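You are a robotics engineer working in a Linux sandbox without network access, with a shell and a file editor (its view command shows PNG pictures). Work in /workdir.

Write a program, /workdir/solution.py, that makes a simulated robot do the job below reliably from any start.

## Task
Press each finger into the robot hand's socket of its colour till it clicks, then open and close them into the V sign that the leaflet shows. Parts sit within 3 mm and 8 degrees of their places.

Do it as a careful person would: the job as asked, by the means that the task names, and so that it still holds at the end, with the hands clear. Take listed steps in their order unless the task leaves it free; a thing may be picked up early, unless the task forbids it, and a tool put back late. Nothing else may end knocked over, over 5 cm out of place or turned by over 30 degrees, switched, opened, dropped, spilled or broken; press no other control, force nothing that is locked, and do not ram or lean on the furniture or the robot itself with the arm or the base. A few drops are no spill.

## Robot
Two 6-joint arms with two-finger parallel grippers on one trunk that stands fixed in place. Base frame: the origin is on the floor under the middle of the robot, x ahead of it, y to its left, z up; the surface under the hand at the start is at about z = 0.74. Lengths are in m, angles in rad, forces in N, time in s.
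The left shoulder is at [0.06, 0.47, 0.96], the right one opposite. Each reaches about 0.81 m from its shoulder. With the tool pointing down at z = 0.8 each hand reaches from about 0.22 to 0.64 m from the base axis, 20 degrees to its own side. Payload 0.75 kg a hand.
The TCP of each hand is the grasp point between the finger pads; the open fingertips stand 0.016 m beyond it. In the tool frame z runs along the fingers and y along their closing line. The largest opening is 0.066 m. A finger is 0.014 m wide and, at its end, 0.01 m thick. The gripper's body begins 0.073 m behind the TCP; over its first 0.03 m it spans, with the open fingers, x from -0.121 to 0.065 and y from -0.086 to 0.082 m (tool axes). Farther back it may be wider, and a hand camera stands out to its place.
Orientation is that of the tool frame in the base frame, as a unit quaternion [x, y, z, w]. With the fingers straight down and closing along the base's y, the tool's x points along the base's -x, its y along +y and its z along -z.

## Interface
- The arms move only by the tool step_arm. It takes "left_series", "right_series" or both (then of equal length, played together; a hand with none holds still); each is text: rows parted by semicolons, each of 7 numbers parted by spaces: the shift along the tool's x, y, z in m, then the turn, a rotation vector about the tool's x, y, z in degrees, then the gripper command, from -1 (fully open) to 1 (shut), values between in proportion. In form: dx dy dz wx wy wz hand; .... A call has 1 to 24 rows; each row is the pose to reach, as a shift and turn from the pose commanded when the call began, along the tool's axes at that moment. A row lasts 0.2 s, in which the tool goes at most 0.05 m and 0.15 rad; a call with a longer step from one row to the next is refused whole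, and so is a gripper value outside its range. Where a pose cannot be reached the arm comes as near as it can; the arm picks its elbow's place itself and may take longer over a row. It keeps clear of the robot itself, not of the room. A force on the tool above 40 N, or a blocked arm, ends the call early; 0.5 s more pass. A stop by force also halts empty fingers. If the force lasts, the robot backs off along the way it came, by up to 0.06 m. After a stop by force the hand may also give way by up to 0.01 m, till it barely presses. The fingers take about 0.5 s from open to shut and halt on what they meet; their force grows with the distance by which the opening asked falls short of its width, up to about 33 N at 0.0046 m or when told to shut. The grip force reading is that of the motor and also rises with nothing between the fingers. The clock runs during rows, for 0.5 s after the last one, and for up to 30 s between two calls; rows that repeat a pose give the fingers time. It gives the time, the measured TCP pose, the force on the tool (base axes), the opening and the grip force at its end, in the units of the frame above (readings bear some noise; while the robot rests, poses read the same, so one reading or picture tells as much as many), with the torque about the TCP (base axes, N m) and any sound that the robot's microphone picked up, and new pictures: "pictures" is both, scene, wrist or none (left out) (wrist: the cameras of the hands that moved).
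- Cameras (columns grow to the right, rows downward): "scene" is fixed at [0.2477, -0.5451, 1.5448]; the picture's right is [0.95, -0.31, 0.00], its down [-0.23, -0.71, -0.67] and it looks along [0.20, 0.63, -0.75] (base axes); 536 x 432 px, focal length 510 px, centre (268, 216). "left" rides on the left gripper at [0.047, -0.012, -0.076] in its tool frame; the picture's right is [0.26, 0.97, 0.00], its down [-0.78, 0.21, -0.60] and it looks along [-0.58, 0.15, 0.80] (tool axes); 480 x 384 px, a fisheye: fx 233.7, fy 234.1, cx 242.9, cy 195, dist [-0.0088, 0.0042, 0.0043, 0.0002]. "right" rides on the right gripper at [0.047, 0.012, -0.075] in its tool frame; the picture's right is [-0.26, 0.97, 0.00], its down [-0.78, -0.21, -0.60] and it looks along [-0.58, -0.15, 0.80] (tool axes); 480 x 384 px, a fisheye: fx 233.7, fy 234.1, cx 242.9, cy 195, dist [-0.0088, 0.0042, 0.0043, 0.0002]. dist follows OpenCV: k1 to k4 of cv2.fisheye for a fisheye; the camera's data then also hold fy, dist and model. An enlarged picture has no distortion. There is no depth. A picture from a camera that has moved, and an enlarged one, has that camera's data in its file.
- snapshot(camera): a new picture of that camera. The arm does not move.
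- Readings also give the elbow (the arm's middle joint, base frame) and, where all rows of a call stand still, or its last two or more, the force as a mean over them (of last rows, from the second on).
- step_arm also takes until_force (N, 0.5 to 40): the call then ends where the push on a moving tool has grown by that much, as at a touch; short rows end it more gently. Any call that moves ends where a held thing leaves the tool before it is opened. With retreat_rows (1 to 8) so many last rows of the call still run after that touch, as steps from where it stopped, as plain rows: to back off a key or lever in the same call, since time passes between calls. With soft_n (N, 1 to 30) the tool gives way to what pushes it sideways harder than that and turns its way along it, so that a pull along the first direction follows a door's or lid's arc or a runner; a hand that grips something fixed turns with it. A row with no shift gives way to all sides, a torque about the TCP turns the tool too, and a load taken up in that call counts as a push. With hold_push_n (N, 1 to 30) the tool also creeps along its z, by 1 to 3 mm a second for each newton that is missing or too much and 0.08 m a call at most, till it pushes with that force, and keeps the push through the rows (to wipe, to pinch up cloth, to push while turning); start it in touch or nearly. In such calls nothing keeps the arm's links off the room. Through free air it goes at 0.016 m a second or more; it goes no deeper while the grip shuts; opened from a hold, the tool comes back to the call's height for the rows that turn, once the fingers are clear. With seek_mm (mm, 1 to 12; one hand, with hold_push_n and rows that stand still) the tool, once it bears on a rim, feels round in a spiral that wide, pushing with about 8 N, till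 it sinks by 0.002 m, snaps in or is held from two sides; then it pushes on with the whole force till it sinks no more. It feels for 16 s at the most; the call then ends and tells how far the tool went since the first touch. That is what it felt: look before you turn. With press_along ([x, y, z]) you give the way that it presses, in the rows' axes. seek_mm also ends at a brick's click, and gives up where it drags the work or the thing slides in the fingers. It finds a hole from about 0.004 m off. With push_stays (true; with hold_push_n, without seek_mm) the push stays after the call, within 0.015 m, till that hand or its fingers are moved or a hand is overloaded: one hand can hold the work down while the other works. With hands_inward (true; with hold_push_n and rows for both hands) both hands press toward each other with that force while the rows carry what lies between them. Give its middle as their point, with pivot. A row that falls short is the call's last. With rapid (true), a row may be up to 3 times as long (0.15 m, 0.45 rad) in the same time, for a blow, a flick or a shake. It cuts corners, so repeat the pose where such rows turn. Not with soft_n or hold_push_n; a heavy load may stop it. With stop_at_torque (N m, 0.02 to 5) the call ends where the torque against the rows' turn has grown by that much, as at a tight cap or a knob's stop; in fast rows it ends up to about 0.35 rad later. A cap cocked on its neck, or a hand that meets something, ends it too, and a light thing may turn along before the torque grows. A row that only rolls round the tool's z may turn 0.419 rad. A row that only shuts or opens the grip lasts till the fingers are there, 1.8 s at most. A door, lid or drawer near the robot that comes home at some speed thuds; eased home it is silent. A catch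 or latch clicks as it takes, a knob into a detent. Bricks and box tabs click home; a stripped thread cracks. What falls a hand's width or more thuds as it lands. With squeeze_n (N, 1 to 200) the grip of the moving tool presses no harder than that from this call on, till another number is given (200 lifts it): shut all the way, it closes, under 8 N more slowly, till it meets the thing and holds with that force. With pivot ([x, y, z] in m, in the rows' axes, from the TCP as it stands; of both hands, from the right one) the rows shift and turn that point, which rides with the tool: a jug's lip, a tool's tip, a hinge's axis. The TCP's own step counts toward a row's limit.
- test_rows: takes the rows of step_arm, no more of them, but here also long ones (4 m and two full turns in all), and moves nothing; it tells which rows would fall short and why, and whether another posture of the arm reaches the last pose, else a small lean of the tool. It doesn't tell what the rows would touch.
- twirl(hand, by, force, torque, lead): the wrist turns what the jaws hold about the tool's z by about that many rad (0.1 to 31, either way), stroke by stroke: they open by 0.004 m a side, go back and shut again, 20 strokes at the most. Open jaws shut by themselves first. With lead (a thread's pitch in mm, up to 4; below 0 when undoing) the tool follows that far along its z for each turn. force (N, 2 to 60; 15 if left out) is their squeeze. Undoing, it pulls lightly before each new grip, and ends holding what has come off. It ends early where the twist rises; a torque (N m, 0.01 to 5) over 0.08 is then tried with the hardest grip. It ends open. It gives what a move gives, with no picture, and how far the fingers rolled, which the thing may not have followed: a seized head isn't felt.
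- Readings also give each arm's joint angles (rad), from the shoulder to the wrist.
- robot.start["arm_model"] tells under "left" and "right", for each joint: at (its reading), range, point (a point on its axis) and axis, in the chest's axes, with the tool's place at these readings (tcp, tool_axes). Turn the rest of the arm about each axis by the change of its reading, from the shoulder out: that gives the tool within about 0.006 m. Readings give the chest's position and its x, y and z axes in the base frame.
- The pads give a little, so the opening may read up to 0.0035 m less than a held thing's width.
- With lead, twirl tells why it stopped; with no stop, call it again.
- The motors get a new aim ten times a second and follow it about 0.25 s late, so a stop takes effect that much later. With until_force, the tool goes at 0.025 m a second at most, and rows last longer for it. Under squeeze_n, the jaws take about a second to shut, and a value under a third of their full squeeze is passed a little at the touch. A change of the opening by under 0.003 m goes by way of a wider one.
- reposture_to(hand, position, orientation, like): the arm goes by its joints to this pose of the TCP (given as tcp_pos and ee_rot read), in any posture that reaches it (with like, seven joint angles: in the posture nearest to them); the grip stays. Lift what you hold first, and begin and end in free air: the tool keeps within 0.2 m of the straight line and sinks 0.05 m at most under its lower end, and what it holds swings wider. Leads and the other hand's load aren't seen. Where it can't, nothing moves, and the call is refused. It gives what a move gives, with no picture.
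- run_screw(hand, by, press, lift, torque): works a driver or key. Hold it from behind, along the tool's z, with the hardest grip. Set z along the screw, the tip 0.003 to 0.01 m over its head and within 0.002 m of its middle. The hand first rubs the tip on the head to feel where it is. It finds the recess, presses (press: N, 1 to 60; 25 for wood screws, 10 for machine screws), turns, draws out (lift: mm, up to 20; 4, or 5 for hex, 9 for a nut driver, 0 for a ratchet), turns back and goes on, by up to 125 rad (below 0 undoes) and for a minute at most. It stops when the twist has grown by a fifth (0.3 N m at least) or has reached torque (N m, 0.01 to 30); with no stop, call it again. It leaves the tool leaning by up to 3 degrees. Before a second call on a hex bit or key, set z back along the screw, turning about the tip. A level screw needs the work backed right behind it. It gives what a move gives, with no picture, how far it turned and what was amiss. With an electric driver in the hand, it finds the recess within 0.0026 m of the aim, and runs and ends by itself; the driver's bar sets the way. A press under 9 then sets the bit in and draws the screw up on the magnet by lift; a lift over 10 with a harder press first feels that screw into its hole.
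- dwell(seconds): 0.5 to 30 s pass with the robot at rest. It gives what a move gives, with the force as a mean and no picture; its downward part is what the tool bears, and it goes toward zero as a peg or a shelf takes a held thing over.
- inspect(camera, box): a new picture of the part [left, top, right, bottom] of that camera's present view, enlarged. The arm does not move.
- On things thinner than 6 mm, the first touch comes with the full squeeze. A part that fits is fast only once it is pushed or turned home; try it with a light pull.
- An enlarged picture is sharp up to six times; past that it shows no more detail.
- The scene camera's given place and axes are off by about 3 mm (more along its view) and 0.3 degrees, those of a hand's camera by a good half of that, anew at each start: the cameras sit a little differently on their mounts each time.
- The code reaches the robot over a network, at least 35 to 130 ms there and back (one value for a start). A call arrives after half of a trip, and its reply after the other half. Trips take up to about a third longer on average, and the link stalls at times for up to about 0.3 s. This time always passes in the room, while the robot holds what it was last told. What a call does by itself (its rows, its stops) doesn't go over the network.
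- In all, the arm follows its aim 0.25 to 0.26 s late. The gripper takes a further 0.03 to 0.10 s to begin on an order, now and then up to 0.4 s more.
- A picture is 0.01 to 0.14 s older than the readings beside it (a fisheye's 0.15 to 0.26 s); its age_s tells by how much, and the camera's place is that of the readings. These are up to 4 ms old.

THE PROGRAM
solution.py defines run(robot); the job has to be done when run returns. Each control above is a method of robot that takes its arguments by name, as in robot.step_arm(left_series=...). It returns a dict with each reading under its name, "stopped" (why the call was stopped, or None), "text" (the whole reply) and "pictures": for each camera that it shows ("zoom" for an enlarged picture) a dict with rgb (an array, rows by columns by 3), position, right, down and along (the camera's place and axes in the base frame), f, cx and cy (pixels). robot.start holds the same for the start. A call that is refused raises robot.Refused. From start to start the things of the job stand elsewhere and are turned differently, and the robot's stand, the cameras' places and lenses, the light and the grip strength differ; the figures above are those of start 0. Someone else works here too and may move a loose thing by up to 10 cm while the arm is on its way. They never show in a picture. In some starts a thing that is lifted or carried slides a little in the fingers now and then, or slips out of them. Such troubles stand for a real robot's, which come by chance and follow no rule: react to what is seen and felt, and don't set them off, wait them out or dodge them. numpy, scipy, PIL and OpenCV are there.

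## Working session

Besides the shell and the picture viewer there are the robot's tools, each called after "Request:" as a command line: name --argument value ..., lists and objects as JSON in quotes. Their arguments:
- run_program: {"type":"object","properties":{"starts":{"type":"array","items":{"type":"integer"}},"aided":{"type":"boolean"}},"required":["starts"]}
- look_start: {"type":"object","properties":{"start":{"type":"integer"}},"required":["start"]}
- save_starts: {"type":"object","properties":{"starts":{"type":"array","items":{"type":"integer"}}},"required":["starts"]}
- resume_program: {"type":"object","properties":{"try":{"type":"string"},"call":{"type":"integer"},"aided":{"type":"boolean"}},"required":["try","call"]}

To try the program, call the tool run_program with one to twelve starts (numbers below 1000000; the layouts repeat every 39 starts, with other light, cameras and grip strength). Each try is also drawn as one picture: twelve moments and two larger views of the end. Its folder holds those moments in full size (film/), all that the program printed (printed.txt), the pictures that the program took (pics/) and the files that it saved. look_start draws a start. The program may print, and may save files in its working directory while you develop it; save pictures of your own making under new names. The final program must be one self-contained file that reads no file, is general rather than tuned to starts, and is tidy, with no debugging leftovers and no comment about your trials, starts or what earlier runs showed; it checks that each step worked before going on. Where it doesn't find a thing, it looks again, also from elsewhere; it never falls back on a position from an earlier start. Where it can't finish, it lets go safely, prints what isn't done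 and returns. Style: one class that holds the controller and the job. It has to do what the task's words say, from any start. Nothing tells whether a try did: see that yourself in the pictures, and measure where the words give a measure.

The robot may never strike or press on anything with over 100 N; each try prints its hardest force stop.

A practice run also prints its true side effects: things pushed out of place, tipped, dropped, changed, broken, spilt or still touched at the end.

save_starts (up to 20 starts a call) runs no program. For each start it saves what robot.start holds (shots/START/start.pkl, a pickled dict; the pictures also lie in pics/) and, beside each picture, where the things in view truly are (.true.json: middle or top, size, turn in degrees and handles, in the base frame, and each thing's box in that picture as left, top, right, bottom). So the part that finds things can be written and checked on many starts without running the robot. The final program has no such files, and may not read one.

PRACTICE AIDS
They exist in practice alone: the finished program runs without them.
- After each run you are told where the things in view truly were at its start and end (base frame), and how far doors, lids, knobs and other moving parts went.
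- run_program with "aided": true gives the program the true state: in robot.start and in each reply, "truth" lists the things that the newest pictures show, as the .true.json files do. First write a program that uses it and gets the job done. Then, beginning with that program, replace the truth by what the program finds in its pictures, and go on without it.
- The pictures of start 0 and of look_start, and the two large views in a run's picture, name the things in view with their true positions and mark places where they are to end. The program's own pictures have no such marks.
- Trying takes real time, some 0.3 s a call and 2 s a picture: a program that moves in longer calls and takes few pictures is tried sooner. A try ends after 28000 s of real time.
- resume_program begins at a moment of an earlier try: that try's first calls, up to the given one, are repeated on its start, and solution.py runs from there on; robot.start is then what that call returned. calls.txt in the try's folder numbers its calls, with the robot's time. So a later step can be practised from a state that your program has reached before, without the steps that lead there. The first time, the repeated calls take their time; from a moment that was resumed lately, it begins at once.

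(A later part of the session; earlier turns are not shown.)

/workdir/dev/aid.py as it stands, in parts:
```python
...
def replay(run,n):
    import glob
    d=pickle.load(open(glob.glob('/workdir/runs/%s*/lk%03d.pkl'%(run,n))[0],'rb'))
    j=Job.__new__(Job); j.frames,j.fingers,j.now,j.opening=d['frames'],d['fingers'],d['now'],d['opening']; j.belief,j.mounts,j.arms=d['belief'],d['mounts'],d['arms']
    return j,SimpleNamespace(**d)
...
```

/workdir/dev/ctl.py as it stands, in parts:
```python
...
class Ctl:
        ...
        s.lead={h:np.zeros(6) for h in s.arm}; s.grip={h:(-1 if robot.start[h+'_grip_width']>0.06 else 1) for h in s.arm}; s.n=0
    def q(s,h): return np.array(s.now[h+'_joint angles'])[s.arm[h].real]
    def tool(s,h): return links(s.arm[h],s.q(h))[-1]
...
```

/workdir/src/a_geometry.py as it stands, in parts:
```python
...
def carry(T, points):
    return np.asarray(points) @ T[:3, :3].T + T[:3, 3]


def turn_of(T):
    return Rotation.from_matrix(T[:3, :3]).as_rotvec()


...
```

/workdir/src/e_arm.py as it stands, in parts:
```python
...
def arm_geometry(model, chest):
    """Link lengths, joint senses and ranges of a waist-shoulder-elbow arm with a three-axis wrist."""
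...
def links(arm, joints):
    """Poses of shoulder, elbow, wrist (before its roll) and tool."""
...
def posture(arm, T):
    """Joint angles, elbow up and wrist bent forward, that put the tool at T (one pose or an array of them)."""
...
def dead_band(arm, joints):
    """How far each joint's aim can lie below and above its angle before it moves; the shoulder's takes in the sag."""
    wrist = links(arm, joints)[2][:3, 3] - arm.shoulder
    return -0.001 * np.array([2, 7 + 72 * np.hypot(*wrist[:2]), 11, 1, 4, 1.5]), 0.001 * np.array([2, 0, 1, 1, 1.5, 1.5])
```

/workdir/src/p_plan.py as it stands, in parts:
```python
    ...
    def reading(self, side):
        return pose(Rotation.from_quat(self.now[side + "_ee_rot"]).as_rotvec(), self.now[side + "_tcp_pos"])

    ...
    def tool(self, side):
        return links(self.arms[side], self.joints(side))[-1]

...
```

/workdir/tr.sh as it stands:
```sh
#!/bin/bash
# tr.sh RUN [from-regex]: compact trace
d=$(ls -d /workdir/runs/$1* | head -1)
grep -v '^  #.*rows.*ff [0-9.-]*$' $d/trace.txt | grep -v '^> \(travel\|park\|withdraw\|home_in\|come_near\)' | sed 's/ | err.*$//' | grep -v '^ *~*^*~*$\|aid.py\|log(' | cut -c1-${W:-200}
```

```bash
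cd /workdir && W=170 ./tr.sh 018 | head -230
```

```text
mounts ['([ 47.8 -14.8 -75. ] mm, [-31.2 -23.9  72.4] deg)', '([ 47.7  11.2 -74.5] mm, [-25.6 -33.3 100.9] deg)']
plan blue 2.9 Rk1x25* 0s
> pick blue [call 2]
> take blue right [call 4]
  ov001 holder S share 0.90 n 1958 x 4.4 3.9 -8.6 -5.8 -5.5 -1.8
       toolerr right ([-4.9  5.8  1.2] mm, [  0.9  -3.  -10. ] deg) q [ 1.3   0.29  2.06 -0.76  0.72  1.42]
       learnt right [ 0.6  0.5  0.  -4.5 -0.1 -5.6] holder [ 344.1 -181.   -66.1]
  ov002 holder  share 0.91 n 1781 x -0.1 -0.1 -0.0 0.6 -0.2 -0.5
  ov003 holder  share 0.93 n 1468 x 0.1 -0.0 0.1 -0.4 -0.3 0.1
  ov004 holder+blue  share 0.94 n 1479 x -0.1 0.0 -0.1 -0.2 -0.2 0.0 -0.2 -0.0 -0.1 -0.1 -0.1 0.0 0.1 0.4
       blue holder bends [85.1 85.4] true [85.0, 85.0]
  ov005 holder+blue  share 0.93 n 1471 x 0.1 -0.0 0.0 0.0 0.4 -0.0 -0.2 -0.1 0.0 -0.1 0.0 0.0 -0.2 0.1
       blue holder bends [85.  85.5] true [85.0, 85.0]
  ov006 holder+blue  share 0.90 n 1303 x -0.1 -0.0 -0.0 -0.0 -0.2 -0.4 0.1 -0.1 -0.1 0.0 -0.0 -0.0 0.2 -0.2
       blue holder bends [85.2 85.3] true [85.0, 85.0]
> check_hold blue [call 24]
  ov007 blue S share 0.85 n 559 x 0.0 -0.1 -0.4 -0.0 0.7 -0.1 -0.1 -0.5
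       blue right bends [85.1 84.8] true [85.8, 85.0]
plan blue 2.1 Rk1x25* 0s
> set_in blue [call 25]
  ov008 hand S share 0.83 n 1511 x 0.2 -0.4 -0.1 6.0 -5.6 -1.3
       toolerr right ([-4.6  6.6 -0.6] mm, [-0.4  0.3  0. ] deg) q [ 1.09  0.6   1.02 -0.07  1.07 -0.17]
       learnt right [ 0.8  0.5 -0.1 -4.   0.2 -5.8] hand [400.8  76.6 -18.6]
  ov009 hand  share 0.83 n 1440 x -0.1 0.1 -0.1 0.0 -0.6 -0.3
  ov010 hand  share 0.86 n 1483 x 0.1 -0.1 0.0 0.2 0.2 0.3
  ov011 hand+blue  share 0.84 n 1957 x 0.0 -0.0 0.0 0.0 0.1 0.2 -0.1 -0.1 0.1 0.1 0.1 -0.1 0.4 0.3
       blue right bends [85.5 85.1] true [85.8, 85.0] seat ([ 0.5  0.  43.8] mm, [ 0.2 -0.2  0.1] deg)
  ov012 hand+blue  share 0.83 n 1965 x 0.0 0.0 -0.0 -0.2 0.3 -0.2 -0.0 0.0 -0.1 0.1 -0.0 -0.1 -0.1 -0.1
       blue right bends [85.4 85. ] true [85.8, 85.0] seat ([ 0.4  0.1 26.6] mm, [ 0.1 -0.2  0.3] deg)
  ov013 hand+blue  share 0.87 n 2016 x 0.0 0.2 -0.0 -0.2 -0.2 -0.0 -0.0 0.1 -0.2 0.1 -0.0 -0.0 -0.0 -0.1
       blue right bends [85.4 84.9] true [85.8, 85.0] seat ([ 0.3 -0.  16.9] mm, [-0.1  0.  -0.2] deg)
  ov014 hand+blue  share 0.86 n 1970 x -0.1 -0.0 0.0 0.1 -0.0 -0.1 0.0 -0.0 -0.0 0.1 0.0 -0.0 0.1 0.0
       blue right bends [85.5 85. ] true [85.8, 85.0] seat ([ 0.3  0.6 10.6] mm, [-0.1  0.2 -0.1] deg)
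  ov015 hand+blue  share 0.85 n 1840 x 0.1 -0.0 -0.1 0.1 0.0 -0.0 -0.0 -0.0 -0.0 0.0 -0.0 -0.0 -0.1 -0.1
       blue right bends [85.4 84.9] true [85.8, 85.0] seat ([-0.1  0.3  2. ] mm, [ 0.2  0.1 -0.2] deg)
> release blue [call 43]
  #44 t=73 R rows 2 p [0.3532 0.0565 0.9313] F [1.8, 2.3, 4.3] w 17.6 ff 21.8 heard: snap
> let_go right [call 44]
plan yellow 5.1 Rk1x15* 1s
> pick yellow [call 47]
> take yellow right [call 47]
  ov016 holder S share 0.93 n 894 x 0.9 -0.1 -0.2 -2.5 -1.7 0.6
       toolerr right ([-4.1  3.   1.6] mm, [ 0.6  0.5 -0.5] deg) q [ 0.75  0.01  2.38 -0.44  0.52  0.69]
       learnt right [ 0.9  0.6 -0.3 -4.   0.4 -5.8] holder [ 341.6 -181.4  -66.4]
  ov017 holder  share 0.90 n 868 x 0.1 -0.2 0.0 0.5 0.3 -0.0
  ov018 holder  share 0.88 n 924 x -0.0 -0.1 -0.0 -0.4 -0.5 -0.7
  ov019 holder+yellow  share 0.89 n 920 x -0.0 0.0 0.1 -0.0 -0.1 -0.1 -0.2 -0.1 -0.2 -0.0 -0.0 0.0 -0.0 -0.5
       yellow holder bends [85.  84.5] true [85.0, 85.0]
  ov020 holder+yellow  share 0.87 n 944 x -0.0 0.1 0.0 -0.0 -0.1 -0.1 -0.0 -0.1 -0.0 0.0 0.0 0.0 -0.0 -0.1
       yellow holder bends [85.  84.5] true [85.0, 85.0]
  ov021 holder+yellow  share 0.89 n 957 x 0.1 -0.0 -0.0 0.2 0.1 0.2 -0.0 0.0 -0.0 -0.0 0.0 0.0 0.0 -0.1
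       yellow holder bends [85.  84.4] true [85.0, 85.0]
  ov022 holder+yellow  share 0.86 n 1014 x 0.0 0.1 0.1 0.1 0.2 -0.4 -0.1 0.0 -0.0 0.0 -0.0 -0.0 0.4 -0.0
       yellow holder bends [85.4 84.3] true [85.0, 85.0]
> check_hold yellow [call 69]
  ov023 yellow S share 0.86 n 556 x 0.0 -0.0 -0.3 0.2 -0.3 -0.1 0.3 0.0
       yellow right bends [85.7 84.3] true [85.4, 85.0]
plan yellow 3.2 Rk1x15* 0s
> set_in yellow [call 70]
  ov024 hand S share 0.86 n 1277 x -0.0 0.4 -0.4 0.1 -1.1 -1.6
       toolerr right ([-3.5  1.9 -0.9] mm, [ 0.3 -0.1 -0.1] deg) q [ 1.    0.77  0.75 -0.05  1.35 -0.26]
       learnt right [ 0.9  0.5 -0.2 -4.   0.4 -5.9] hand [400.6  75.9 -18.8]
  ov025 hand  share 0.88 n 1374 x 0.1 -0.1 -0.1 0.2 0.5 0.2
  ov026 hand+yellow  share 0.87 n 1878 x -0.0 0.0 0.0 -0.0 -0.2 -0.3 -0.1 0.1 -0.1 0.0 0.1 -0.0 0.0 0.0
       yellow right bends [85.7 84.3] true [85.4, 85.0] seat ([-3.6 -0.4 39.7] mm, [-0.4  0.3  0.4] deg)
  ov027 hand+yellow  share 0.83 n 1781 x -0.0 0.0 0.1 -0.3 -0.0 0.4 -0.0 0.0 -0.2 0.1 0.0 -0.0 0.1 -0.1
       yellow right bends [85.8 84.3] true [85.4, 85.0] seat ([ 0.3  0.8 27.5] mm, [ 0.3 -0.  -0.3] deg)
  ov028 hand+yellow  share 0.85 n 1641 x -0.0 -0.1 0.1 -0.2 -0.5 0.1 0.0 -0.0 -0.0 0.1 -0.0 -0.0 0.0 -0.0
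       yellow right bends [85.8 84.3] true [85.4, 85.0] seat ([ 0.  -0.5 15.2] mm, [-0.5  0.2 -0.1] deg)
  ov029 hand+yellow  share 0.85 n 1658 x -0.1 0.0 0.0 0.2 0.1 0.1 0.0 -0.0 -0.0 0.0 -0.0 0.0 0.0 -0.0
       yellow right bends [85.9 84.2] true [85.6, 85.0] seat ([ 0.  -0.8 17.1] mm, [-0.   0.  -0.2] deg)
  ov030 hand+yellow  share 0.88 n 1685 x 0.1 -0.0 -0.1 0.1 -0.0 0.3 -0.0 0.0 -0.1 0.1 0.0 -0.0 0.0 -0.0
       yellow right bends [85.9 84.2] true [85.6, 85.0] seat ([ 0.4 -0.2  9.4] mm, [-0.5  0.  -0.3] deg)
  ov031 hand+yellow  share 0.86 n 1621 x 0.1 0.1 0.1 0.2 -0.1 0.2 0.0 -0.0 -0.0 0.1 0.0 -0.0 0.1 -0.0
       yellow right bends [86.  84.2] true [89.0, 85.0] seat ([0.4 1.  3.6] mm, [0.2 0.  0.1] deg)
> release yellow [call 95]
> let_go right [call 96]
plan green 4.8 Re2y33*>Lk1x-100 7s
> pick green [call 99]
> take green right [call 99]
  ov032 holder S share 0.88 n 1714 x 0.2 -0.2 -0.6 1.4 -1.8 0.4
       toolerr right ([2.9 0.9 2.3] mm, [ 0.2 -0.1  0.3] deg) q [0.34 0.2  1.94 0.65 1.13 1.18]
       learnt right [ 0.9  0.5 -0.2 -4.1  0.5 -5.7] holder [ 341.7 -182.2  -66.6]
  ov033 holder  share 0.86 n 1895 x 0.1 -0.1 0.1 -0.2 0.1 0.0
  ov034 holder  share 0.87 n 2097 x -0.0 -0.0 0.0 0.1 -0.2 0.1
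  ov035 holder+green  share 0.87 n 2113 x 0.0 -0.0 -0.1 0.0 -0.1 0.2 0.0 -0.4 0.0 -0.0 0.1 0.1 0.1 -0.5
       green holder bends [ 0.1 -0.5] true [0.0, 0.0]
  ov036 holder+green  share 0.86 n 2122 x -0.0 0.0 -0.1 -0.2 -0.2 0.0 0.0 -0.1 -0.0 -0.0 0.0 0.1 0.1 -0.2
       green holder bends [ 0.2 -0.8] true [0.0, 0.0]
  ov037 holder+green  share 0.82 n 1982 x 0.2 0.2 0.1 0.2 0.0 0.0 -0.1 0.0 0.2 -0.1 0.1 -0.1 0.2 -0.6
       green holder bends [ 0.4 -1.4] true [0.0, 0.0]
> check_hold green [call 121]
  ov038 green S share 0.93 n 371 x 0.0 -0.1 0.2 -0.0 0.3 0.1 -0.2 0.1
       green right bends [ 0.2 -1.2] true [0.0, 0.0]
plan green 4.2 Re2y33*>Lk1x-100 1s
> pass_on green [call 122]
> check_hold green [call 124]
  ov039 green S share 0.71 n 285 x 0.2 0.1 0.1 0.2 0.1 0.0 0.1 0.3
       green right bends [ 0.3 -1. ] true [0.0, 0.0]
> take green left [call 125]
  ov040 right S share 0.69 n 583 x 0.6 -2.2 -3.2 -4.5 3.6 -8.2
  ov041 right  share 0.73 n 692 x 0.0 -0.1 -0.2 -1.5 0.2 -0.6
  ov042 right  share 0.76 n 669 x 0.1 -0.1 -0.1 -0.7 -0.9 0.3
  ov043 right+green  share 0.73 n 694 x 0.0 -0.0 0.0 -0.2 -0.0 -0.1 0.1 -0.2 0.0 -0.0 -0.0 -0.0 -0.1 -1.2
       green right bends [ 0.2 -2.1] true [0.0, 0.1]
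  ov044 right+green  share 0.77 n 718 x 0.0 -0.1 0.0 -0.3 -0.6 -0.1 0.1 -0.3 0.2 -0.0 -0.1 -0.0 1.1 0.6
       green right bends [ 1.3 -1.5] true [0.0, 0.1]
  ov045 right+green  share 0.75 n 793 x -0.0 -0.1 -0.0 -0.7 -0.7 0.4 -0.1 -0.3 -0.0 -0.1 -0.1 0.0 0.5 0.5
       green right bends [ 1.8 -1. ] true [0.0, 0.2]
  ov046 right+green  share 0.76 n 862 x -0.1 -0.1 0.0 0.4 0.3 0.1 -0.3 -0.4 0.2 0.1 0.0 0.0 0.2 1.8
       green right bends [2.  0.8] true [0.0, 0.2]
  ov047 right+green  share 0.77 n 849 x -0.0 0.0 0.0 -0.4 -0.2 0.3 -0.1 0.0 0.0 -0.1 -0.0 0.0 -0.2 0.0
       green right bends [1.8 0.8] true [0.0, 0.2]
  ov048 right+green  share 0.74 n 836 x -0.0 -0.0 -0.0 0.1 -0.0 -0.1 -0.1 -0.1 -0.0 0.0 -0.0 -0.0 0.3 0.0
       green right bends [2.1 0.9] true [0.0, 0.2]
> let_go right [call 157]
> check_hold green [call 160]
  ov049 green S share 0.81 n 1281 x -0.0 -0.1 -0.0 -0.1 0.0 -0.0 0.4 -0.4
       green left bends [2.5 0.5] true [0.0, 0.2]
plan green 2.0 Lk1x-100 0s
> set_in green [call 161]
  ov050 hand S share 0.67 n 1062 x 3.5 -2.7 -2.0 -14.5 1.0 -14.3
       toolerr left ([ 13.4 -17.2 -15.7] mm, [ 2.6  4.  -1. ] deg) q [0.45 0.55 1.72 1.77 1.6  0.75]
       learnt left [-1.1  0.1 -0.2  4.1  0.8  1.1] hand [397.4  75.3 -18.3]
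  ov051 hand  share 0.72 n 713 x 0.0 -0.1 0.0 0.0 0.0 -0.3
  ov052 hand  share 0.66 n 692 x 0.1 -0.0 0.1 -0.2 -0.0 -0.2
  ov053 hand+green  share 0.71 n 1243 x 0.1 -0.1 -0.0 -0.3 0.0 0.2 0.0 -0.1 0.1 -0.1 -0.1 -0.1 0.0 -0.1
       green left bends [2.5 0.3] true [0.0, 0.2] seat ([-1.   1.7 38.8] mm, [ 0.1  0.4 -0.2] deg)
  ov054 hand+green  share 0.73 n 1230 x -0.1 0.1 -0.0 0.2 -0.4 -0.4 0.1 -0.1 0.2 -0.0 -0.0 -0.1 0.0 -0.1
       green left bends [2.5 0.2] true [0.0, 0.2] seat ([-0.  -0.6 26.3] mm, [-0.1 -0.3  0.2] deg)
  ov055 hand+green  share 0.70 n 1092 x 0.1 -0.0 0.0 0.0 0.2 -0.0 -0.0 -0.0 0.1 0.1 -0.0 -0.0 0.0 -0.1
       green left bends [2.6 0.1] true [0.0, 0.2] seat ([-0.3 -0.4 17. ] mm, [-0.4 -0.3  0.2] deg)
  ov056 hand+green  share 0.71 n 1006 x 0.0 -0.2 0.0 -0.1 -0.3 -0.2 0.0 0.0 -0.0 -0.0 -0.0 -0.1 -0.1 -0.1
       green left bends [ 2.5 -0.1] true [0.0, 0.2] seat ([0.3 0.6 8.7] mm, [-0.2  0.1  0.2] deg)
  ov057 hand+green  share 0.74 n 1040 x 0.0 0.1 -0.0 -0.2 -0.2 0.1 0.0 -0.1 0.0 0.0 -0.0 0.0 0.1 -0.1
       green left bends [ 2.5 -0.2] true [-0.0, 0.2] seat ([0.6 0.6 4. ] mm, [ 0.1 -0.  -0.2] deg)
> press green [call 179]
  ov058 hand+green  share 0.75 n 1048 x 0.1 -0.1 0.1 0.0 -0.0 0.0 -0.0 0.1 0.1 -0.0 -0.1 0.0 -0.1 -0.1
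       green left bends [ 2.5 -0.3] true [-0.0, 0.2] seat ([0.6 0.6 2.8] mm, [-0.1 -0.   0.1] deg)
  ov059 hand+green  share 0.77 n 1062 x -0.1 0.0 -0.0 0.0 -0.3 -0.1 -0.0 0.0 0.1 -0.0 -0.0 -0.0 -0.0 -0.1
       green left bends [ 2.4 -0.4] true [-0.0, 0.2] seat ([0.7 0.7 2.6] mm, [-0.4  0.   0.2] deg)
  #184 t=276 L rows 3 p [0.3662 0.0825 0.9389] F [-7.5, 7.7, 9.8] w 18.1 ff 21.8 heard: snap
  ov060 hand+green  share 0.76 n 1034 x -0.1 -0.0 -0.0 0.1 -0.1 -0.3 -0.0 0.2 0.1 -0.1 0.4 -0.3 0.2 0.0
       green left bends [ 2.7 -0.3] true [3.3, -0.0] seat ([0.5 1.1 1.6] mm, [-0.7  0.2  0.1] deg)
> release green [call 185]
> let_go left [call 186]
plan red 6.3 Le2y-28* 3s
> pick red [call 189]
> take red left [call 189]
Traceback (most recent call last):
  File "solution.py", line 14, in run
    print(n,ps(p)); j.fetch(n,p); todo.remove(n); print('clicked',j.clicked)
  File "SOL", line 1239, in fetch
    self.pick(name, plan.start)
  File "SOL", line 1172, in pick
    self.take(name, side, option.grip)
  File "SOL", line 1146, in take
    self.come_near(side, anchor, backed(T, 26), T[:3, 3])
  File "SOL", line 1124, in come_near
    self.travel(side, base @ way[0])
  File "SOL", line 1033, in travel
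    raise Setback("no free way for the %s arm" % side)
aid.Setback: no free way for the left arm
```

View /workdir/runs/018_start20/film.png

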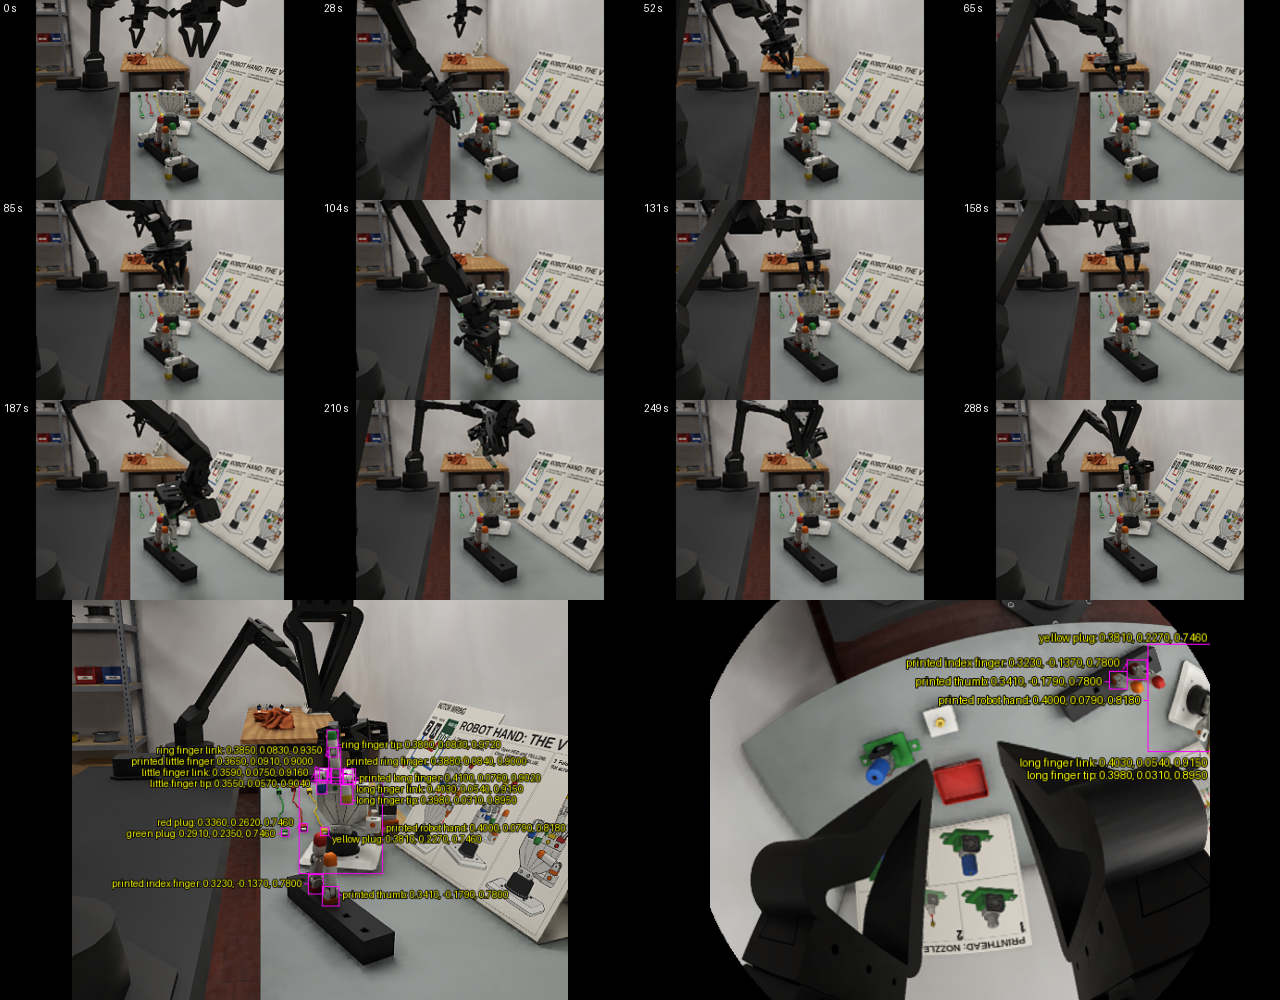

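```bash
cd /workdir && cat > tmp/db.py <<'E'
import sys,glob,pickle; sys.path.insert(0,'/workdir/dev')
from aid import *
def load(run):
    f=open(glob.glob(f'/workdir/runs/{run}*/sends.pkl')[0],'rb'); out=[]
    while True:
        try: out.append(pickle.load(f))
        except EOFError: return out
if __name__=='__main__':
  st=pickle.load(open('/workdir/shots/20/start.pkl','rb'))
  arms={s:arm_geometry(st['arm_model'][s],np.array(st['chest position'])) for s in SIDES}
  for side,q0,l0,aims,q1,F,n,k in load(sys.argv[1]):
    if not int(sys.argv[2])<=n<=int(sys.argv[3]): continue
    lo,hi=dead_band(arms[side],q1)
    f=lambda v:' '.join('%6.1f'%(1000*x) for x in v)
    print(n,side[0],len(aims),'| moved',f(q1-q0),'| lead after',f(aims[-1]-q1),'| lo2 %.0f'%(lo[1]*1000))
E
python3 tmp/db.py 018 5 100
```

```text
5 r 2 | moved   -0.4    0.9   -0.8    0.9    1.7   -0.3 | lead after   -0.3   -0.7    1.6   -0.0   -0.9   -0.3 | lo2 -35
6 r 21 | moved  439.4  -43.3  427.0 -391.6 -477.7  463.9 | lead after   -0.1  -18.7    4.8    0.2   -7.7   -1.4 | lo2 -33
7 r 21 | moved  373.0  248.1  232.0 -367.9 -474.0  467.8 | lead after    1.8    4.4   -9.4   12.4  -11.6   -5.4 | lo2 -33
9 r 6 | moved  -35.1    6.9    4.2   75.0  -44.8  101.0 | lead after   -0.9    5.6  -10.1    8.1    2.3  -10.3 | lo2 -33
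11 r 3 | moved  -11.9   37.0   -2.3  -10.1  -20.2    4.2 | lead after   -1.1   -2.4  -12.0   -7.8    0.8    5.6 | lo2 -33
14 r 3 | moved   -8.1   20.9   -5.5  -20.8  -14.4   17.0 | lead after   -0.8   -2.4   -9.7   -3.0    1.6    0.2 | lo2 -33
15 r 2 | moved   -0.6    0.0   -0.8   -2.4   -1.3   -6.6 | lead after    3.8  -24.0    2.8   -0.5    8.4    3.8 | lo2 -33
16 r 2 | moved   -0.3   -0.2    0.8   -0.2    1.3   -0.3 | lead after    4.1  -35.2    2.3    1.7    7.1    7.1 | lo2 -33
17 r 2 | moved    2.9   -0.7    0.3    1.5    8.3    3.7 | lead after    1.3  -34.5    2.0    0.2   -1.2    3.4 | lo2 -33
19 r 4 | moved  -17.9   47.4   -8.2  -43.4  -30.8   41.4 | lead after   -4.6    1.8  -14.2   -2.9  -11.0   -4.0 | lo2 -33
20 r 2 | moved    0.2    4.7   -5.4   -6.8    0.2    1.3 | lead after   -4.8   -3.0   -8.8    3.9  -11.2   -8.4 | lo2 -33
22 r 2 | moved   -2.2   -0.7   -0.8    4.4   -3.6   -3.0 | lead after   -2.6   -2.2   -8.0   -0.5   -7.7   -5.3 | lo2 -33
23 r 6 | moved   -1.1  -55.5  -10.5   59.5   48.2  -77.0 | lead after   -0.9  -43.8  -10.0   14.7    5.7  -15.6 | lo2 -33
24 r 2 | moved    1.4  -25.5   -7.4   29.4   27.4  -37.1 | lead after   -2.3  -32.2   -8.9   -2.5   -4.6    2.6 | lo2 -33
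26 r 21 | moved  -32.3   69.8 -757.2  373.5  495.8 -729.3 | lead after    4.6    2.5  -11.7   -6.6    1.2    6.3 | lo2 -41
27 r 20 | moved -119.1  203.1 -248.3  309.4 -114.3 -807.7 | lead after   -6.6   -1.0    9.4    3.5  -10.2   -5.5 | lo2 -44
29 r 2 | moved  -18.7  -15.5   48.1    2.5  -34.2  -15.2 | lead after   -0.3  -45.8   -3.5    0.7   -2.5   -0.9 | lo2 -44
31 r 2 | moved    0.8   -3.4   20.0   -2.6  -25.1    2.0 | lead after    2.1  -12.4    1.5    1.2   -4.3    2.6 | lo2 -44
34 r 4 | moved   -0.1    9.7   41.0    0.4  -50.7   -0.7 | lead after    2.6    2.3   -2.8   -1.8    1.6    8.4 | lo2 -44
36 r 3 | moved    0.1    8.7   19.9    0.0  -24.8    8.3 | lead after    2.5   -0.7   -1.5   -1.3   -1.5    0.6 | lo2 -44
37 r 2 | moved    0.2   -0.9    2.8   -1.1    0.7    0.6 | lead after    2.3   -5.7  -16.3   -0.3    3.3   -3.0 | lo2 -44
38 r 2 | moved   -0.3    1.0   -7.5    2.3    5.6   -1.2 | lead after    2.7   -4.7   -8.8   -0.5   -2.3   -1.8 | lo2 -44
40 r 5 | moved   -1.4    8.2    7.2    4.7  -14.2   -5.3 | lead after   -0.2   -4.7   12.1   -1.9  -13.6   -0.3 | lo2 -44
42 r 5 | moved    0.7    0.9   30.2   -2.2  -37.8    4.6 | lead after    2.1    0.2   -8.0   -1.7    9.4   -2.8 | lo2 -44
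44 r 2 | moved    0.2   -1.7    5.6   -1.3   -5.6    0.7 | lead after   -0.2  -20.3  -10.6    1.3    4.3   -0.7 | lo2 -44
45 r 2 | moved   -0.5    0.9   -1.5    6.8    0.4   -6.4 | lead after    0.3  -21.2   -9.1   -5.5    4.0    5.6 | lo2 -44
46 r 4 | moved    2.1  -58.4   35.1   -1.2   25.1    5.9 | lead after    1.9  -47.2   -5.4    1.9   10.2   -4.0 | lo2 -43
47 r 3 | moved    2.2  -44.8   15.7   -4.1   37.3    2.7 | lead after    1.4  -43.5    1.9    5.3   -6.5   -2.8 | lo2 -43
48 r 2 | moved    0.3   -2.1    3.1   -0.2   -1.1    0.4 | lead after    1.1  -41.4   -1.3    5.5   -5.5   -3.2 | lo2 -43
49 r 21 | moved -269.2 -518.9  624.6 -133.4  -19.0  387.8 | lead after   -1.1  -25.6   -3.7   -3.4   -3.2    3.2 | lo2 -32
50 r 21 | moved  -58.3   27.1  521.4 -253.6 -412.1  476.2 | lead after    3.1   15.0   -6.0   -1.1   -3.7   -2.0 | lo2 -26
52 r 3 | moved   -9.7   40.5   15.8  -15.6  -46.4   20.8 | lead after   -5.0   -6.5   -4.6   -4.2   -9.8   -2.7 | lo2 -26
54 r 2 | moved   -4.9   38.8   -0.2  -54.7  -39.2   50.5 | lead after   -7.2   -8.9  -14.1   12.5   -8.0  -18.5 | lo2 -26
57 r 3 | moved  -12.4   26.7   -1.8  -30.3  -37.8   21.4 | lead after    3.5   -4.2  -12.1   -4.3    5.2    9.2 | lo2 -27
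58 r 2 | moved    1.9    0.5   -3.3    2.0   10.4    0.5 | lead after    5.5  -31.2   -8.9   -6.3    0.3    8.8 | lo2 -27
59 r 2 | moved   -0.1   -1.0    5.0  -13.5  -12.8   14.0 | lead after    5.7  -30.2   -1.9    7.2    7.6   -5.3 | lo2 -27
60 r 2 | moved    3.1   -1.8   -1.7   18.0   17.1  -15.3 | lead after    2.5  -28.4  -12.2   -8.8   -4.0    7.1 | lo2 -27
62 r 2 | moved    0.3   -4.9    0.2   -3.0   -2.4    2.6 | lead after    2.9  -23.2  -12.4  -10.7   -6.2   10.5 | lo2 -27
64 r 5 | moved  -10.8   62.6  -10.8  -89.5  -53.2   77.9 | lead after   -3.9    7.5  -10.5    3.9   -6.1    2.9 | lo2 -27
65 r 2 | moved   -2.7   10.1   -1.1   -0.1   -2.9    4.9 | lead after   -1.2   -2.6   -5.4    6.0   -3.2   -2.1 | lo2 -27
67 r 2 | moved   -0.9    0.3    0.4   -6.4   -1.8   17.4 | lead after   -0.3   -2.9   -5.8   12.4   -1.3  -19.4 | lo2 -27
68 r 6 | moved   -0.9  -74.3  -15.3  126.5   78.3 -145.6 | lead after    0.6  -36.7  -11.0    3.2    7.0    4.8 | lo2 -27
69 r 2 | moved    1.8  -30.2   -5.3   33.2   34.7  -30.4 | lead after   -1.2  -27.4  -13.6    5.3    0.7  -12.8 | lo2 -27
71 r 21 | moved    7.3  -20.3 -602.3  274.6  556.5 -465.1 | lead after    0.9    2.1  -11.2   -1.7   -0.8    3.1 | lo2 -34
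72 r 21 | moved   98.8  547.3 -846.7  107.9  232.2 -363.7 | lead after   -2.4  -10.8    6.4    2.1  -13.0   -1.9 | lo2 -44
73 r 11 | moved  177.5  162.6 -159.5   43.7   91.9 -132.3 | lead after   -0.9  -27.7   -7.6   -0.3    6.3    1.9 | lo2 -47
75 r 2 | moved   -1.5  -15.0   -4.3    6.3    9.6    4.5 | lead after   -5.9  -46.7  -10.1   -2.8   -4.3    5.1 | lo2 -46
78 r 4 | moved   -4.9   -1.0   60.6   -5.7  -63.5    3.2 | lead after   -0.7  -52.9    2.7    0.2   -3.8    4.1 | lo2 -47
79 r 2 | moved    0.9   -4.8    3.7   -1.5   -0.7    3.9 | lead after    2.4  -48.1   -1.0    3.7   -1.6    0.2 | lo2 -46
80 r 2 | moved    1.0   -1.1  -10.7   -0.4    7.2    2.9 | lead after    1.4  -47.0   -2.2    4.1   -4.9   -5.8 | lo2 -46
81 r 2 | moved   -0.2   -3.5    9.3    3.3   -9.1   -2.5 | lead after   -2.4  -43.6    0.5    0.9   -1.3   -3.3 | lo2 -46
83 r 3 | moved    0.4    0.6   16.9    1.1  -22.0   -5.8 | lead after   -2.8  -26.9   14.0    0.2   -8.8   -0.9 | lo2 -46
84 r 2 | moved   -0.3   -1.7   24.9    0.2  -12.5    2.0 | lead after   -2.5  -13.3  -10.8   -2.0    3.7    0.1 | lo2 -46
85 r 2 | moved    0.0    1.3   -1.2   -2.3    5.3    1.6 | lead after   -2.5    1.7  -21.7    0.3    3.9   -4.5 | lo2 -46
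86 r 2 | moved   -0.7    6.2  -16.2    1.4   11.8   -3.5 | lead after   -1.8   -4.5   -5.5    0.9   -7.9   -0.9 | lo2 -46
88 r 2 | moved   -1.0  -13.9   26.6    2.0  -26.1   -7.4 | lead after    0.7  -40.2  -14.8   -3.3   10.2    4.4 | lo2 -46
89 r 2 | moved    0.8    0.1   -2.1   -2.7   11.6    1.4 | lead after    2.4    6.1  -24.7   -0.6    4.1    6.0 | lo2 -46
90 r 2 | moved    0.1    5.3  -13.5   -0.2    5.5    7.6 | lead after    2.3    0.8  -11.2    1.5   -1.4   -1.6 | lo2 -46
92 r 5 | moved    0.5   10.8    3.2   -2.4   -8.6    1.7 | lead after    0.9   -6.4   13.7    3.8  -16.7   -6.6 | lo2 -47
94 r 4 | moved   -3.5   -5.0   31.5    8.7  -38.0  -12.6 | lead after    0.8  -49.2    4.4   -4.9   -1.7    6.4 | lo2 -46
96 r 2 | moved   -0.4    2.0   -4.4    1.0    4.2   -0.5 | lead after    0.4  -25.2   -0.6   -1.0   -5.4    0.5 | lo2 -46
97 r 2 | moved   -0.2   -1.1    1.8    0.3   -5.2   -0.3 | lead after    0.6  -24.2   -2.5   -1.3   -0.3    0.9 | lo2 -46
98 r 4 | moved   -0.1  -44.1    1.1    2.2   31.4   -4.9 | lead after    3.9  -45.7  -15.3   -2.3   17.2    5.1 | lo2 -46
99 r 3 | moved    1.5  -31.8   -1.8   -0.6   37.9   -0.0 | lead after    1.8  -44.7  -17.0   -0.0    2.5    0.3 | lo2 -45
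100 r 2 | moved    1.2   -6.5   -1.5   -0.5    1.7   -1.4 | lead after    0.6  -38.3  -15.4    0.5    0.8    1.7 | lo2 -45
```

```bash
cd /workdir && head -c 1500 runs/018_start20/calls.txt; cat > tmp/db2.py <<'E'
import sys; sys.path.insert(0,'/workdir/tmp')
from db import *
st=pickle.load(open('/workdir/shots/20/start.pkl','rb'))
arms={s:arm_geometry(st['arm_model'][s],np.array(st['chest position'])) for s in SIDES}
C={}
for side,q0,l0,aims,q1,F,n,k in load(sys.argv[1]):
    arm=arms[side]
    if side not in C: C[side]=np.zeros(6)
    # joint-space bookkeeping without clipping (approximate across long moves)
    true0=C[side]; true1=true0+(aims[-1]-(q0+l0))-(q1-q0); C[side]=true1
    if not int(sys.argv[2])<=n<=int(sys.argv[3]): continue
    f=lambda v:' '.join('%6.1f'%(1000*x) for x in v)
    print(n,side[0],len(aims),'| cmd',f(aims[-1]-(q0+l0)),'| moved',f(q1-q0),'| true lead',f(true1))
E
python3 tmp/db2.py 018 73 100
```

```text
1 1.6 s step_arm
2 2.4 s step_arm
3 8.2 s step_arm
4 11.4 s step_arm
5 12.6 s step_arm
6 19.7 s step_arm
7 24.5 s step_arm
8 24.6 s inspect
9 28.2 s step_arm
10 28.3 s inspect
11 30.0 s step_arm
12 30.1 s inspect
13 30.7 s inspect
14 32.3 s step_arm
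15 33.3 s step_arm
16 34.3 s step_arm
17 35.3 s step_arm
18 35.5 s inspect
19 37.3 s step_arm
20 38.3 s step_arm
21 38.5 s inspect
22 40.2 s step_arm
23 42.0 s step_arm
24 43.2 s step_arm
25 43.3 s inspect
26 52.1 s step_arm
27 56.7 s step_arm
28 56.9 s inspect
29 59.3 s step_arm
30 59.4 s inspect
31 60.7 s step_arm
32 60.8 s inspect
33 61.3 s inspect
34 63.0 s step_arm
35 63.1 s inspect
36 64.7 s step_arm
37 65.7 s step_arm
38 66.7 s step_arm
39 66.9 s inspect
40 68.9 s step_arm
41 69.0 s inspect
42 71.0 s step_arm
43 71.1 s inspect
44 72.6 s step_arm
45 73.8 s step_arm
46 75.2 s step_arm
47 76.5 s step_arm
48 78.8 s step_arm
49 85.3 s step_arm
50 90.1 s step_arm
51 90.2 s inspect
52 92.5 s step_arm
53 92.7 s inspect
54 94.1 s step_arm
55 94.2 s inspect
56 94.8 s inspect
57 96.4 s step_arm
58 97.4 s step_arm
59 98.4 s step_arm
60 99.4 s step_arm
61 99.5 s inspect
62 100.9 s step_arm
63 101.0 s inspect
64 103.0 s step_arm
65 104.0 s step_arm
66 104.1 s inspect
67 105.7 s step_arm
68 107.5 s step_arm
69 108.5 s step_arm
70 108.6 s inspect
71 116.2 s step_arm
72 121.2 s step_arm
73 124.0 s step_arm
74 124.1 s inspect
75 126.0 s step_arm
76 126.1 s inspect
77 126.5 s inspect
78 128.3 s step_arm
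79 129.3 s step_arm
80 130.3 s step_arm73 r 11 | cmd  178.7  145.8 -168.1   42.4  102.2 -128.9 | moved  177.5  162.6 -159.5   43.7   91.9 -132.3 | true lead    1.0  -27.0    5.3   22.7  -11.4  -23.4
75 r 2 | cmd   -6.5  -34.1   -6.8    3.8    3.8    8.0 | moved   -1.5  -15.0   -4.3    6.3    9.6    4.5 | true lead   -4.0  -46.0    2.8   20.2  -17.2  -19.9
78 r 4 | cmd   -3.6   -7.4   73.4   -4.5  -63.3    5.8 | moved   -4.9   -1.0   60.6   -5.7  -63.5    3.2 | true lead   -2.7  -52.4   15.7   21.4  -17.0  -17.3
79 r 2 | cmd    4.0   -6.4    1.7    2.0    1.6    2.6 | moved    0.9   -4.8    3.7   -1.5   -0.7    3.9 | true lead    0.4  -54.0   13.7   25.0  -14.8  -18.7
80 r 2 | cmd    0.4   -1.7  -12.0    2.7    3.9   -3.0 | moved    1.0   -1.1  -10.7   -0.4    7.2    2.9 | true lead   -0.2  -54.5   12.4   28.1  -18.1  -24.6
81 r 2 | cmd   -4.0   -0.6   12.0    3.1   -6.4   -4.3 | moved   -0.2   -3.5    9.3    3.3   -9.1   -2.5 | true lead   -4.0  -51.7   15.1   28.0  -15.4  -26.4
83 r 3 | cmd   -0.4   17.3   30.4    0.4  -29.5   -5.1 | moved    0.4    0.6   16.9    1.1  -22.0   -5.8 | true lead   -4.8  -35.0   28.7   27.3  -22.8  -25.8
84 r 2 | cmd   -0.8   11.9   13.0   -2.0   -4.8    3.0 | moved   -0.3   -1.7   24.9    0.2  -12.5    2.0 | true lead   -5.3  -21.4   16.8   25.1  -15.1  -24.8
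85 r 2 | cmd   -0.5   16.3  -12.0   -1.0    7.7   -3.0 | moved    0.0    1.3   -1.2   -2.3    5.3    1.6 | true lead   -5.8   -6.4    6.0   26.4  -12.7  -29.4
86 r 2 | cmd   -0.5    1.7  -10.7    2.0    2.4   -3.0 | moved   -0.7    6.2  -16.2    1.4   11.8   -3.5 | true lead   -5.5  -10.9   11.5   27.0  -22.0  -28.8
88 r 2 | cmd    1.4  -49.6   17.4   -2.2  -11.9   -2.0 | moved   -1.0  -13.9   26.6    2.0  -26.1   -7.4 | true lead   -3.1  -46.6    2.2   22.8   -7.9  -23.4
89 r 2 | cmd    2.5   46.4  -15.8   -2.3   14.2    5.9 | moved    0.8    0.1   -2.1   -2.7   11.6    1.4 | true lead   -1.4   -0.3  -11.4   23.1   -5.3  -18.9
90 r 2 | cmd    0.4    6.1  -13.7    2.0    2.6    4.5 | moved    0.1    5.3  -13.5   -0.2    5.5    7.6 | true lead   -1.1    0.5  -11.6   25.3   -8.2  -22.0
92 r 5 | cmd   -0.6    4.4   27.8    0.5  -23.8   -3.3 | moved    0.5   10.8    3.2   -2.4   -8.6    1.7 | true lead   -2.3   -5.9   13.1   28.1  -23.5  -27.1
94 r 4 | cmd   -3.6  -47.7   34.9    2.8  -35.7   -4.7 | moved   -3.5   -5.0   31.5    8.7  -38.0  -12.6 | true lead   -2.4  -48.6   16.4   22.3  -21.2  -19.1
96 r 2 | cmd   -0.8   25.9   -9.4    4.9    0.5   -6.4 | moved   -0.4    2.0   -4.4    1.0    4.2   -0.5 | true lead   -2.7  -24.7   11.4   26.2  -24.9  -25.0
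97 r 2 | cmd    0.0    0.0    0.0    0.0    0.0    0.0 | moved   -0.2   -1.1    1.8    0.3   -5.2   -0.3 | true lead   -2.5  -23.6    9.6   25.8  -19.8  -24.7
98 r 4 | cmd    3.2  -65.6  -11.7    0.8   48.9   -0.8 | moved   -0.1  -44.1    1.1    2.2   31.4   -4.9 | true lead    0.8  -45.2   -3.2   24.5   -2.3  -20.5
99 r 3 | cmd    1.4  -30.8   -7.8    0.3   38.9   -1.2 | moved    1.5  -31.8   -1.8   -0.6   37.9   -0.0 | true lead    0.6  -44.2   -9.2   25.5   -1.3  -21.7
100 r 2 | cmd    0.0    0.0    0.0    0.0    0.0    0.0 | moved    1.2   -6.5   -1.5   -0.5    1.7   -1.4 | true lead   -0.6  -37.7   -7.7   26.0   -3.0  -20.3
```

```bash
cd /workdir && cat > tmp/db3.py <<'E'
import sys,glob,pickle; sys.path.insert(0,'/workdir/dev')
from aid import *
f=lambda v:' '.join('%6.1f'%(1000*x) for x in v)
for n in list(range(1,32))+list(range(50,61)):
    j,d=replay('018',n); side='right' if n<40 else 'left'; arm=j.arms[side]
    q=np.array(j.now[side+'_joint angles'])[arm.real]
    R=j.reading(side); E=inv(links(arm,q)[-1])@R
    print(n,f(posture(arm,R)-q),'| tool',f(E[:3,3]),f(turn_of(E)))
print(j.now['text'])
E
python3 tmp/db3.py
```

```text
1   -0.1   -0.2    0.0   -1.4    1.6    2.3 | tool   -0.2   -0.4   -0.0    1.7   -0.7    1.4
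2   -0.2   -0.3   -0.8   -2.4   -0.2    3.2 | tool   -0.6    0.2   -0.2   -0.8   -2.0    2.0
3   -0.1   -0.2    0.9   -2.5   -0.4    2.4 | tool   -0.1   -0.2    0.1    0.2   -1.1    0.3
4   -0.1   -0.2    0.9   -2.5   -0.4    2.4 | tool   -0.1   -0.2    0.1    0.2   -1.1    0.3
5   -1.2   -1.2    0.8   -1.5   -1.5    2.3 | tool   -0.6   -0.2   -0.1   -1.3   -1.2    2.3
6    1.1    0.9    1.1   -4.7    1.0    3.0 | tool    0.3   -0.3    0.3    1.9   -1.7   -2.7
7    0.3    1.2   -0.6   -0.4    1.1    2.9 | tool    0.2   -0.1    0.3    1.4    0.2    2.1
8    0.9    0.1    0.9    0.5   -2.4   -0.1 | tool   -0.2    0.6    0.3   -0.7   -1.4   -0.6
9    0.2    0.7   -0.9    1.0    1.4    0.7 | tool    0.1    0.3    0.1   -1.1    1.0    1.0
10    1.0   -1.7    1.1   -1.6   -0.7    2.7 | tool   -0.2    0.3   -0.7    1.1   -1.2    0.9
11    1.0   -1.7    1.1   -1.6   -0.7    2.7 | tool   -0.2    0.3   -0.7    1.1   -1.2    0.9
12    0.9    0.0    0.1    0.7   -2.4   -0.0 | tool   -0.5    0.6    0.0   -0.8   -2.4   -0.5
13    0.8   -0.2    1.2    2.0   -1.8   -0.3 | tool   -0.0    0.8    0.2   -1.9   -0.9    0.1
14   -0.6    1.0   -1.6    0.7    1.0   -2.6 | tool   -0.1   -0.3    0.1   -0.3    0.3   -1.7
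15    0.1   -2.1    2.6   -1.6   -3.8    2.0 | tool   -0.3   -0.2   -0.5    1.5   -3.2    1.0
16   -1.2   -1.0    0.7    1.4    0.2    0.3 | tool    0.1   -0.4   -0.1   -0.1    0.4    2.7
17    0.1    1.5   -1.5    0.8    0.8    0.1 | tool   -0.2    0.2    0.2    0.3    0.8    0.7
18    2.3   -0.7    0.3   -6.9   -1.5    8.7 | tool   -0.4    0.5   -0.3   -0.1   -3.6    0.3
19    2.3   -0.7    0.3   -6.9   -1.5    8.7 | tool   -0.4    0.5   -0.3   -0.1   -3.6    0.3
20   -0.2   -0.4    0.6   -0.6    1.5    3.2 | tool    0.3   -0.4   -0.0    1.4    0.9    2.8
21    0.1   -0.3    0.7   -3.6   -0.9    5.9 | tool   -0.1   -0.1   -0.0    0.3   -1.3    2.4
22    0.6    1.3    0.8   -4.3   -1.0    4.7 | tool    0.4   -0.1    0.4    0.7    0.2   -0.3
23    0.6    0.1   -0.4    1.0    2.2    1.1 | tool    0.3    0.0   -0.1    1.0    1.6    1.5
24    0.2   -0.3    0.2    1.2   -0.2    2.0 | tool   -0.1    0.3   -0.1   -1.1   -0.6    2.1
25   -0.3   -1.4   -0.1    2.5   -1.6    1.5 | tool   -0.6    0.2   -0.8   -1.8   -3.4    2.4
26   -0.3   -1.4   -0.1    2.5   -1.6    1.5 | tool   -0.6    0.2   -0.8   -1.8   -3.4    2.4
27    0.4   -0.7   -0.4    1.1   -1.6   -1.9 | tool   -0.6    0.4   -0.5   -0.8   -2.8   -2.0
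28   -0.2   -1.3    3.0   -0.5   -3.0   -0.6 | tool    0.1   -0.2    0.1    0.7   -1.2   -0.5
29   -0.3    0.2   -1.9   -1.3    0.0    0.0 | tool   -0.4   -0.5   -0.4    1.5   -1.5   -0.2
30    0.2   -0.9    1.3   -1.7   -2.5    1.7 | tool   -0.3   -0.2   -0.2    1.8   -2.0    1.0
31   -0.3   -0.9    1.8    0.0   -2.5   -0.8 | tool   -0.1   -0.2   -0.0    0.4   -1.7   -0.5
50   -0.0   -0.1    0.7   -1.2   -0.4    1.5 | tool   -0.3    0.2   -0.0   -0.5   -1.2   -2.2
51   -0.8    0.9   -1.2   -1.4    0.1    1.7 | tool   -0.3   -0.2   -0.3   -0.4   -0.9   -1.4
52   -0.6   -1.5    1.6   -0.4   -1.4    2.1 | tool    0.1    0.0   -0.3    1.1   -1.5   -2.1
53   -0.6   -1.5    1.6   -0.4   -1.4    2.1 | tool    0.1    0.0   -0.3    1.1   -1.5   -2.1
54    1.1   -0.4   -0.0   -1.4   -0.8    2.5 | tool   -0.1    0.4    0.5   -1.8   -1.2   -2.2
55   -0.2    0.3    0.4   -1.5   -0.7    2.1 | tool   -0.5    0.2   -0.1   -0.7   -1.5   -2.8
56    0.1   -0.4    1.0   -1.2   -0.8   -0.6 | tool   -0.3    0.4    0.0   -0.6   -1.4   -0.0
57   -0.1   -1.2   -1.1   -1.6   -0.2    2.2 | tool    0.5   -0.1    0.1   -1.4   -0.9    0.1
58   -0.0   -2.1    2.4    1.0   -1.6   -0.7 | tool    0.3    0.0   -0.0    1.7   -0.9    0.5
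59    0.0   -1.7    1.2    1.3   -0.9    0.3 | tool    0.5   -0.2    0.1    1.5   -0.0    0.3
60    0.5    0.8   -2.8   -1.2    2.0    0.7 | tool    0.4   -0.1    0.3   -2.7    1.3    1.2
clock: 276.4
left_tcp_pos: [0.3662, 0.0825, 0.9389]
left_ee_rot: [0.323, -0.584, 0.453, 0.591]
left_force: [-7.5, 7.7, 9.8]
left_moment: [0.27, 0.04, 0.14]
left_grip_width: 0.0181
left_finger_force: 21.8
left_joint angles: [0.489, 0.721, 0.0, 1.719, 1.702, 1.602, 0.552]
left_elbow: [0.2709, 0.3586, 1.1445]
right_tcp_pos: [0.2962, -0.44, 1.1015]
right_ee_rot: [0.053, 0.998, 0.036, 0.002]
right_force: [2.2, 0.1, -0.3]
right_moment: [0.02, -0.06, 0.02]
right_grip_width: 0.0293
right_finger_force: 0.0
right_joint angles: [0.066, -0.4, 0.0, 1.831, 0.072, 1.698, 0.182]
right_elbow: [-0.0028, -0.4716, 1.2603]
left joints allow a turn about the tool's z of: [3.491, -2.443]
chest position: [-0.0001, 0.0001, 0.96]
chest axes: [[1.0, 0.0, 0.0001], [0.0, 1.0, -0.0001], [-0.0001, 0.0001, 1.0]]
heard: snap
```

```bash
cd /workdir && cat > tmp/db4.py <<'E'
import sys,glob,pickle; sys.path.insert(0,'/workdir/dev')
from aid import *
f=lambda v:' '.join('%6.2f'%(1000*x) for x in v)
out=[]
for name,side,ns in (('holder','right',range(2,6)),('hand','right',range(9,15)),('holder','right',range(17,22)),('hand','right',range(25,31)),('holder','right',range(33,37)),('hand','left',range(51,58))):
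  prev=None
  for n in ns:
    j,d=replay('018',n); j2,d2=replay('018',n+1); arm=j.arms[side]
    q=np.array(j.now[side+'_joint angles'])[arm.real]+j.belief[BELIEF[side]]
    V=inv(j.tool(side))@j2.frames[name]; p=carry(inv(j2.frames[name]),d.focus) if prev is None else p
    A,B=j.tool(side)@V,links(arm,q)[-1]@V
    cur=np.r_[carry(A,p),turn_of(A@inv(j2.frames[name])),carry(B,p)]
    if prev is not None and np.abs(j.now[side+'_tcp_pos']-np.array(pp)).max()>1e-5:
        out.append(np.r_[carry(A,p)-carry(pA,p),turn_of(A@inv(pA)),carry(B,p)-carry(pB,p),turn_of(B@inv(pB))]); print(n,f(out[-1]))
    prev,pA,pB,pp=cur,A,B,j.now[side+'_tcp_pos']
print(f(np.sqrt((np.array(out)**2).mean(0))))
E
python3 tmp/db4.py
```

```text
3  -0.36  -0.27   0.11   0.90  -0.58   2.59  -0.11   0.37   0.55   2.84  -1.01   1.58
5   0.01   0.40  -0.03   2.33  -0.81   0.51  -0.26   0.21  -0.40   0.13  -1.38   1.64
10   0.19   0.21   0.33   1.02  -1.80   0.37   0.00   0.16  -0.61  -0.38   0.94   1.02
12  -0.18   0.29  -0.16   0.68   0.52  -0.45   0.03  -0.44   0.33  -0.64  -0.11  -2.65
13  -0.18  -0.20  -0.02   0.14   2.73  -0.65   0.20   0.12   0.41   0.99   1.04  -0.55
14   0.10  -0.03  -0.15  -1.18  -0.20   0.65  -0.98   0.47  -0.25   0.96   1.26  -0.00
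18  -0.40  -0.48  -0.66  -0.23  -2.49  -0.34  -0.48  -0.92  -1.23  -1.76   1.71  -1.16
20  -0.01  -0.14  -0.05  -0.59   1.37   0.27   0.39   1.00   0.38   1.29  -2.61   3.47
21   0.16   0.12   0.17   1.13  -0.72  -0.48  -0.12  -0.29   0.08  -0.37   1.10  -1.47
27  -0.27  -0.01   0.36  -0.70   0.34   1.99  -0.09  -0.07   0.71   1.09   1.99  -1.92
28  -0.20  -0.47   0.14  -0.04  -0.89   1.58  -0.63   0.35   0.95   1.72  -0.60   3.36
29   0.23   0.06   0.10  -1.12   0.12   0.22  -0.22  -0.12  -0.61  -1.14   0.89   1.03
30   0.07  -0.04   0.27   1.53  -0.48  -0.89   0.29  -0.08   0.52   0.94  -0.24   0.14
34   0.15  -0.19   0.06  -0.06  -0.23   0.18   0.35   0.67   0.24   1.37  -0.22  -0.83
36  -0.18  -0.18   0.00  -0.07   0.47  -0.99  -0.56  -0.11   0.10   0.24   0.16   2.24
52  -0.21  -0.04  -0.22   1.82  -0.07   0.88   0.11  -0.18  -0.59   1.09  -0.87  -0.56
54   0.16  -0.39  -0.40  -1.34   0.88  -0.16   0.70   0.27  -0.25  -1.32   1.22   2.74
55   0.05   0.20  -0.02   2.59  -0.72   0.21  -0.30  -0.24   0.39   2.15  -1.31  -0.83
56  -0.07  -0.29  -0.24   0.76  -3.26   0.48  -0.07  -0.15  -0.45   1.80  -0.80  -0.03
57  -0.19  -0.20   0.05   0.52   2.28  -0.46  -0.51  -0.09  -0.83   1.09   2.35   0.52
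  0.20   0.25   0.24   1.18   1.40   0.95   0.41   0.41   0.57   1.33   1.28   1.73
```

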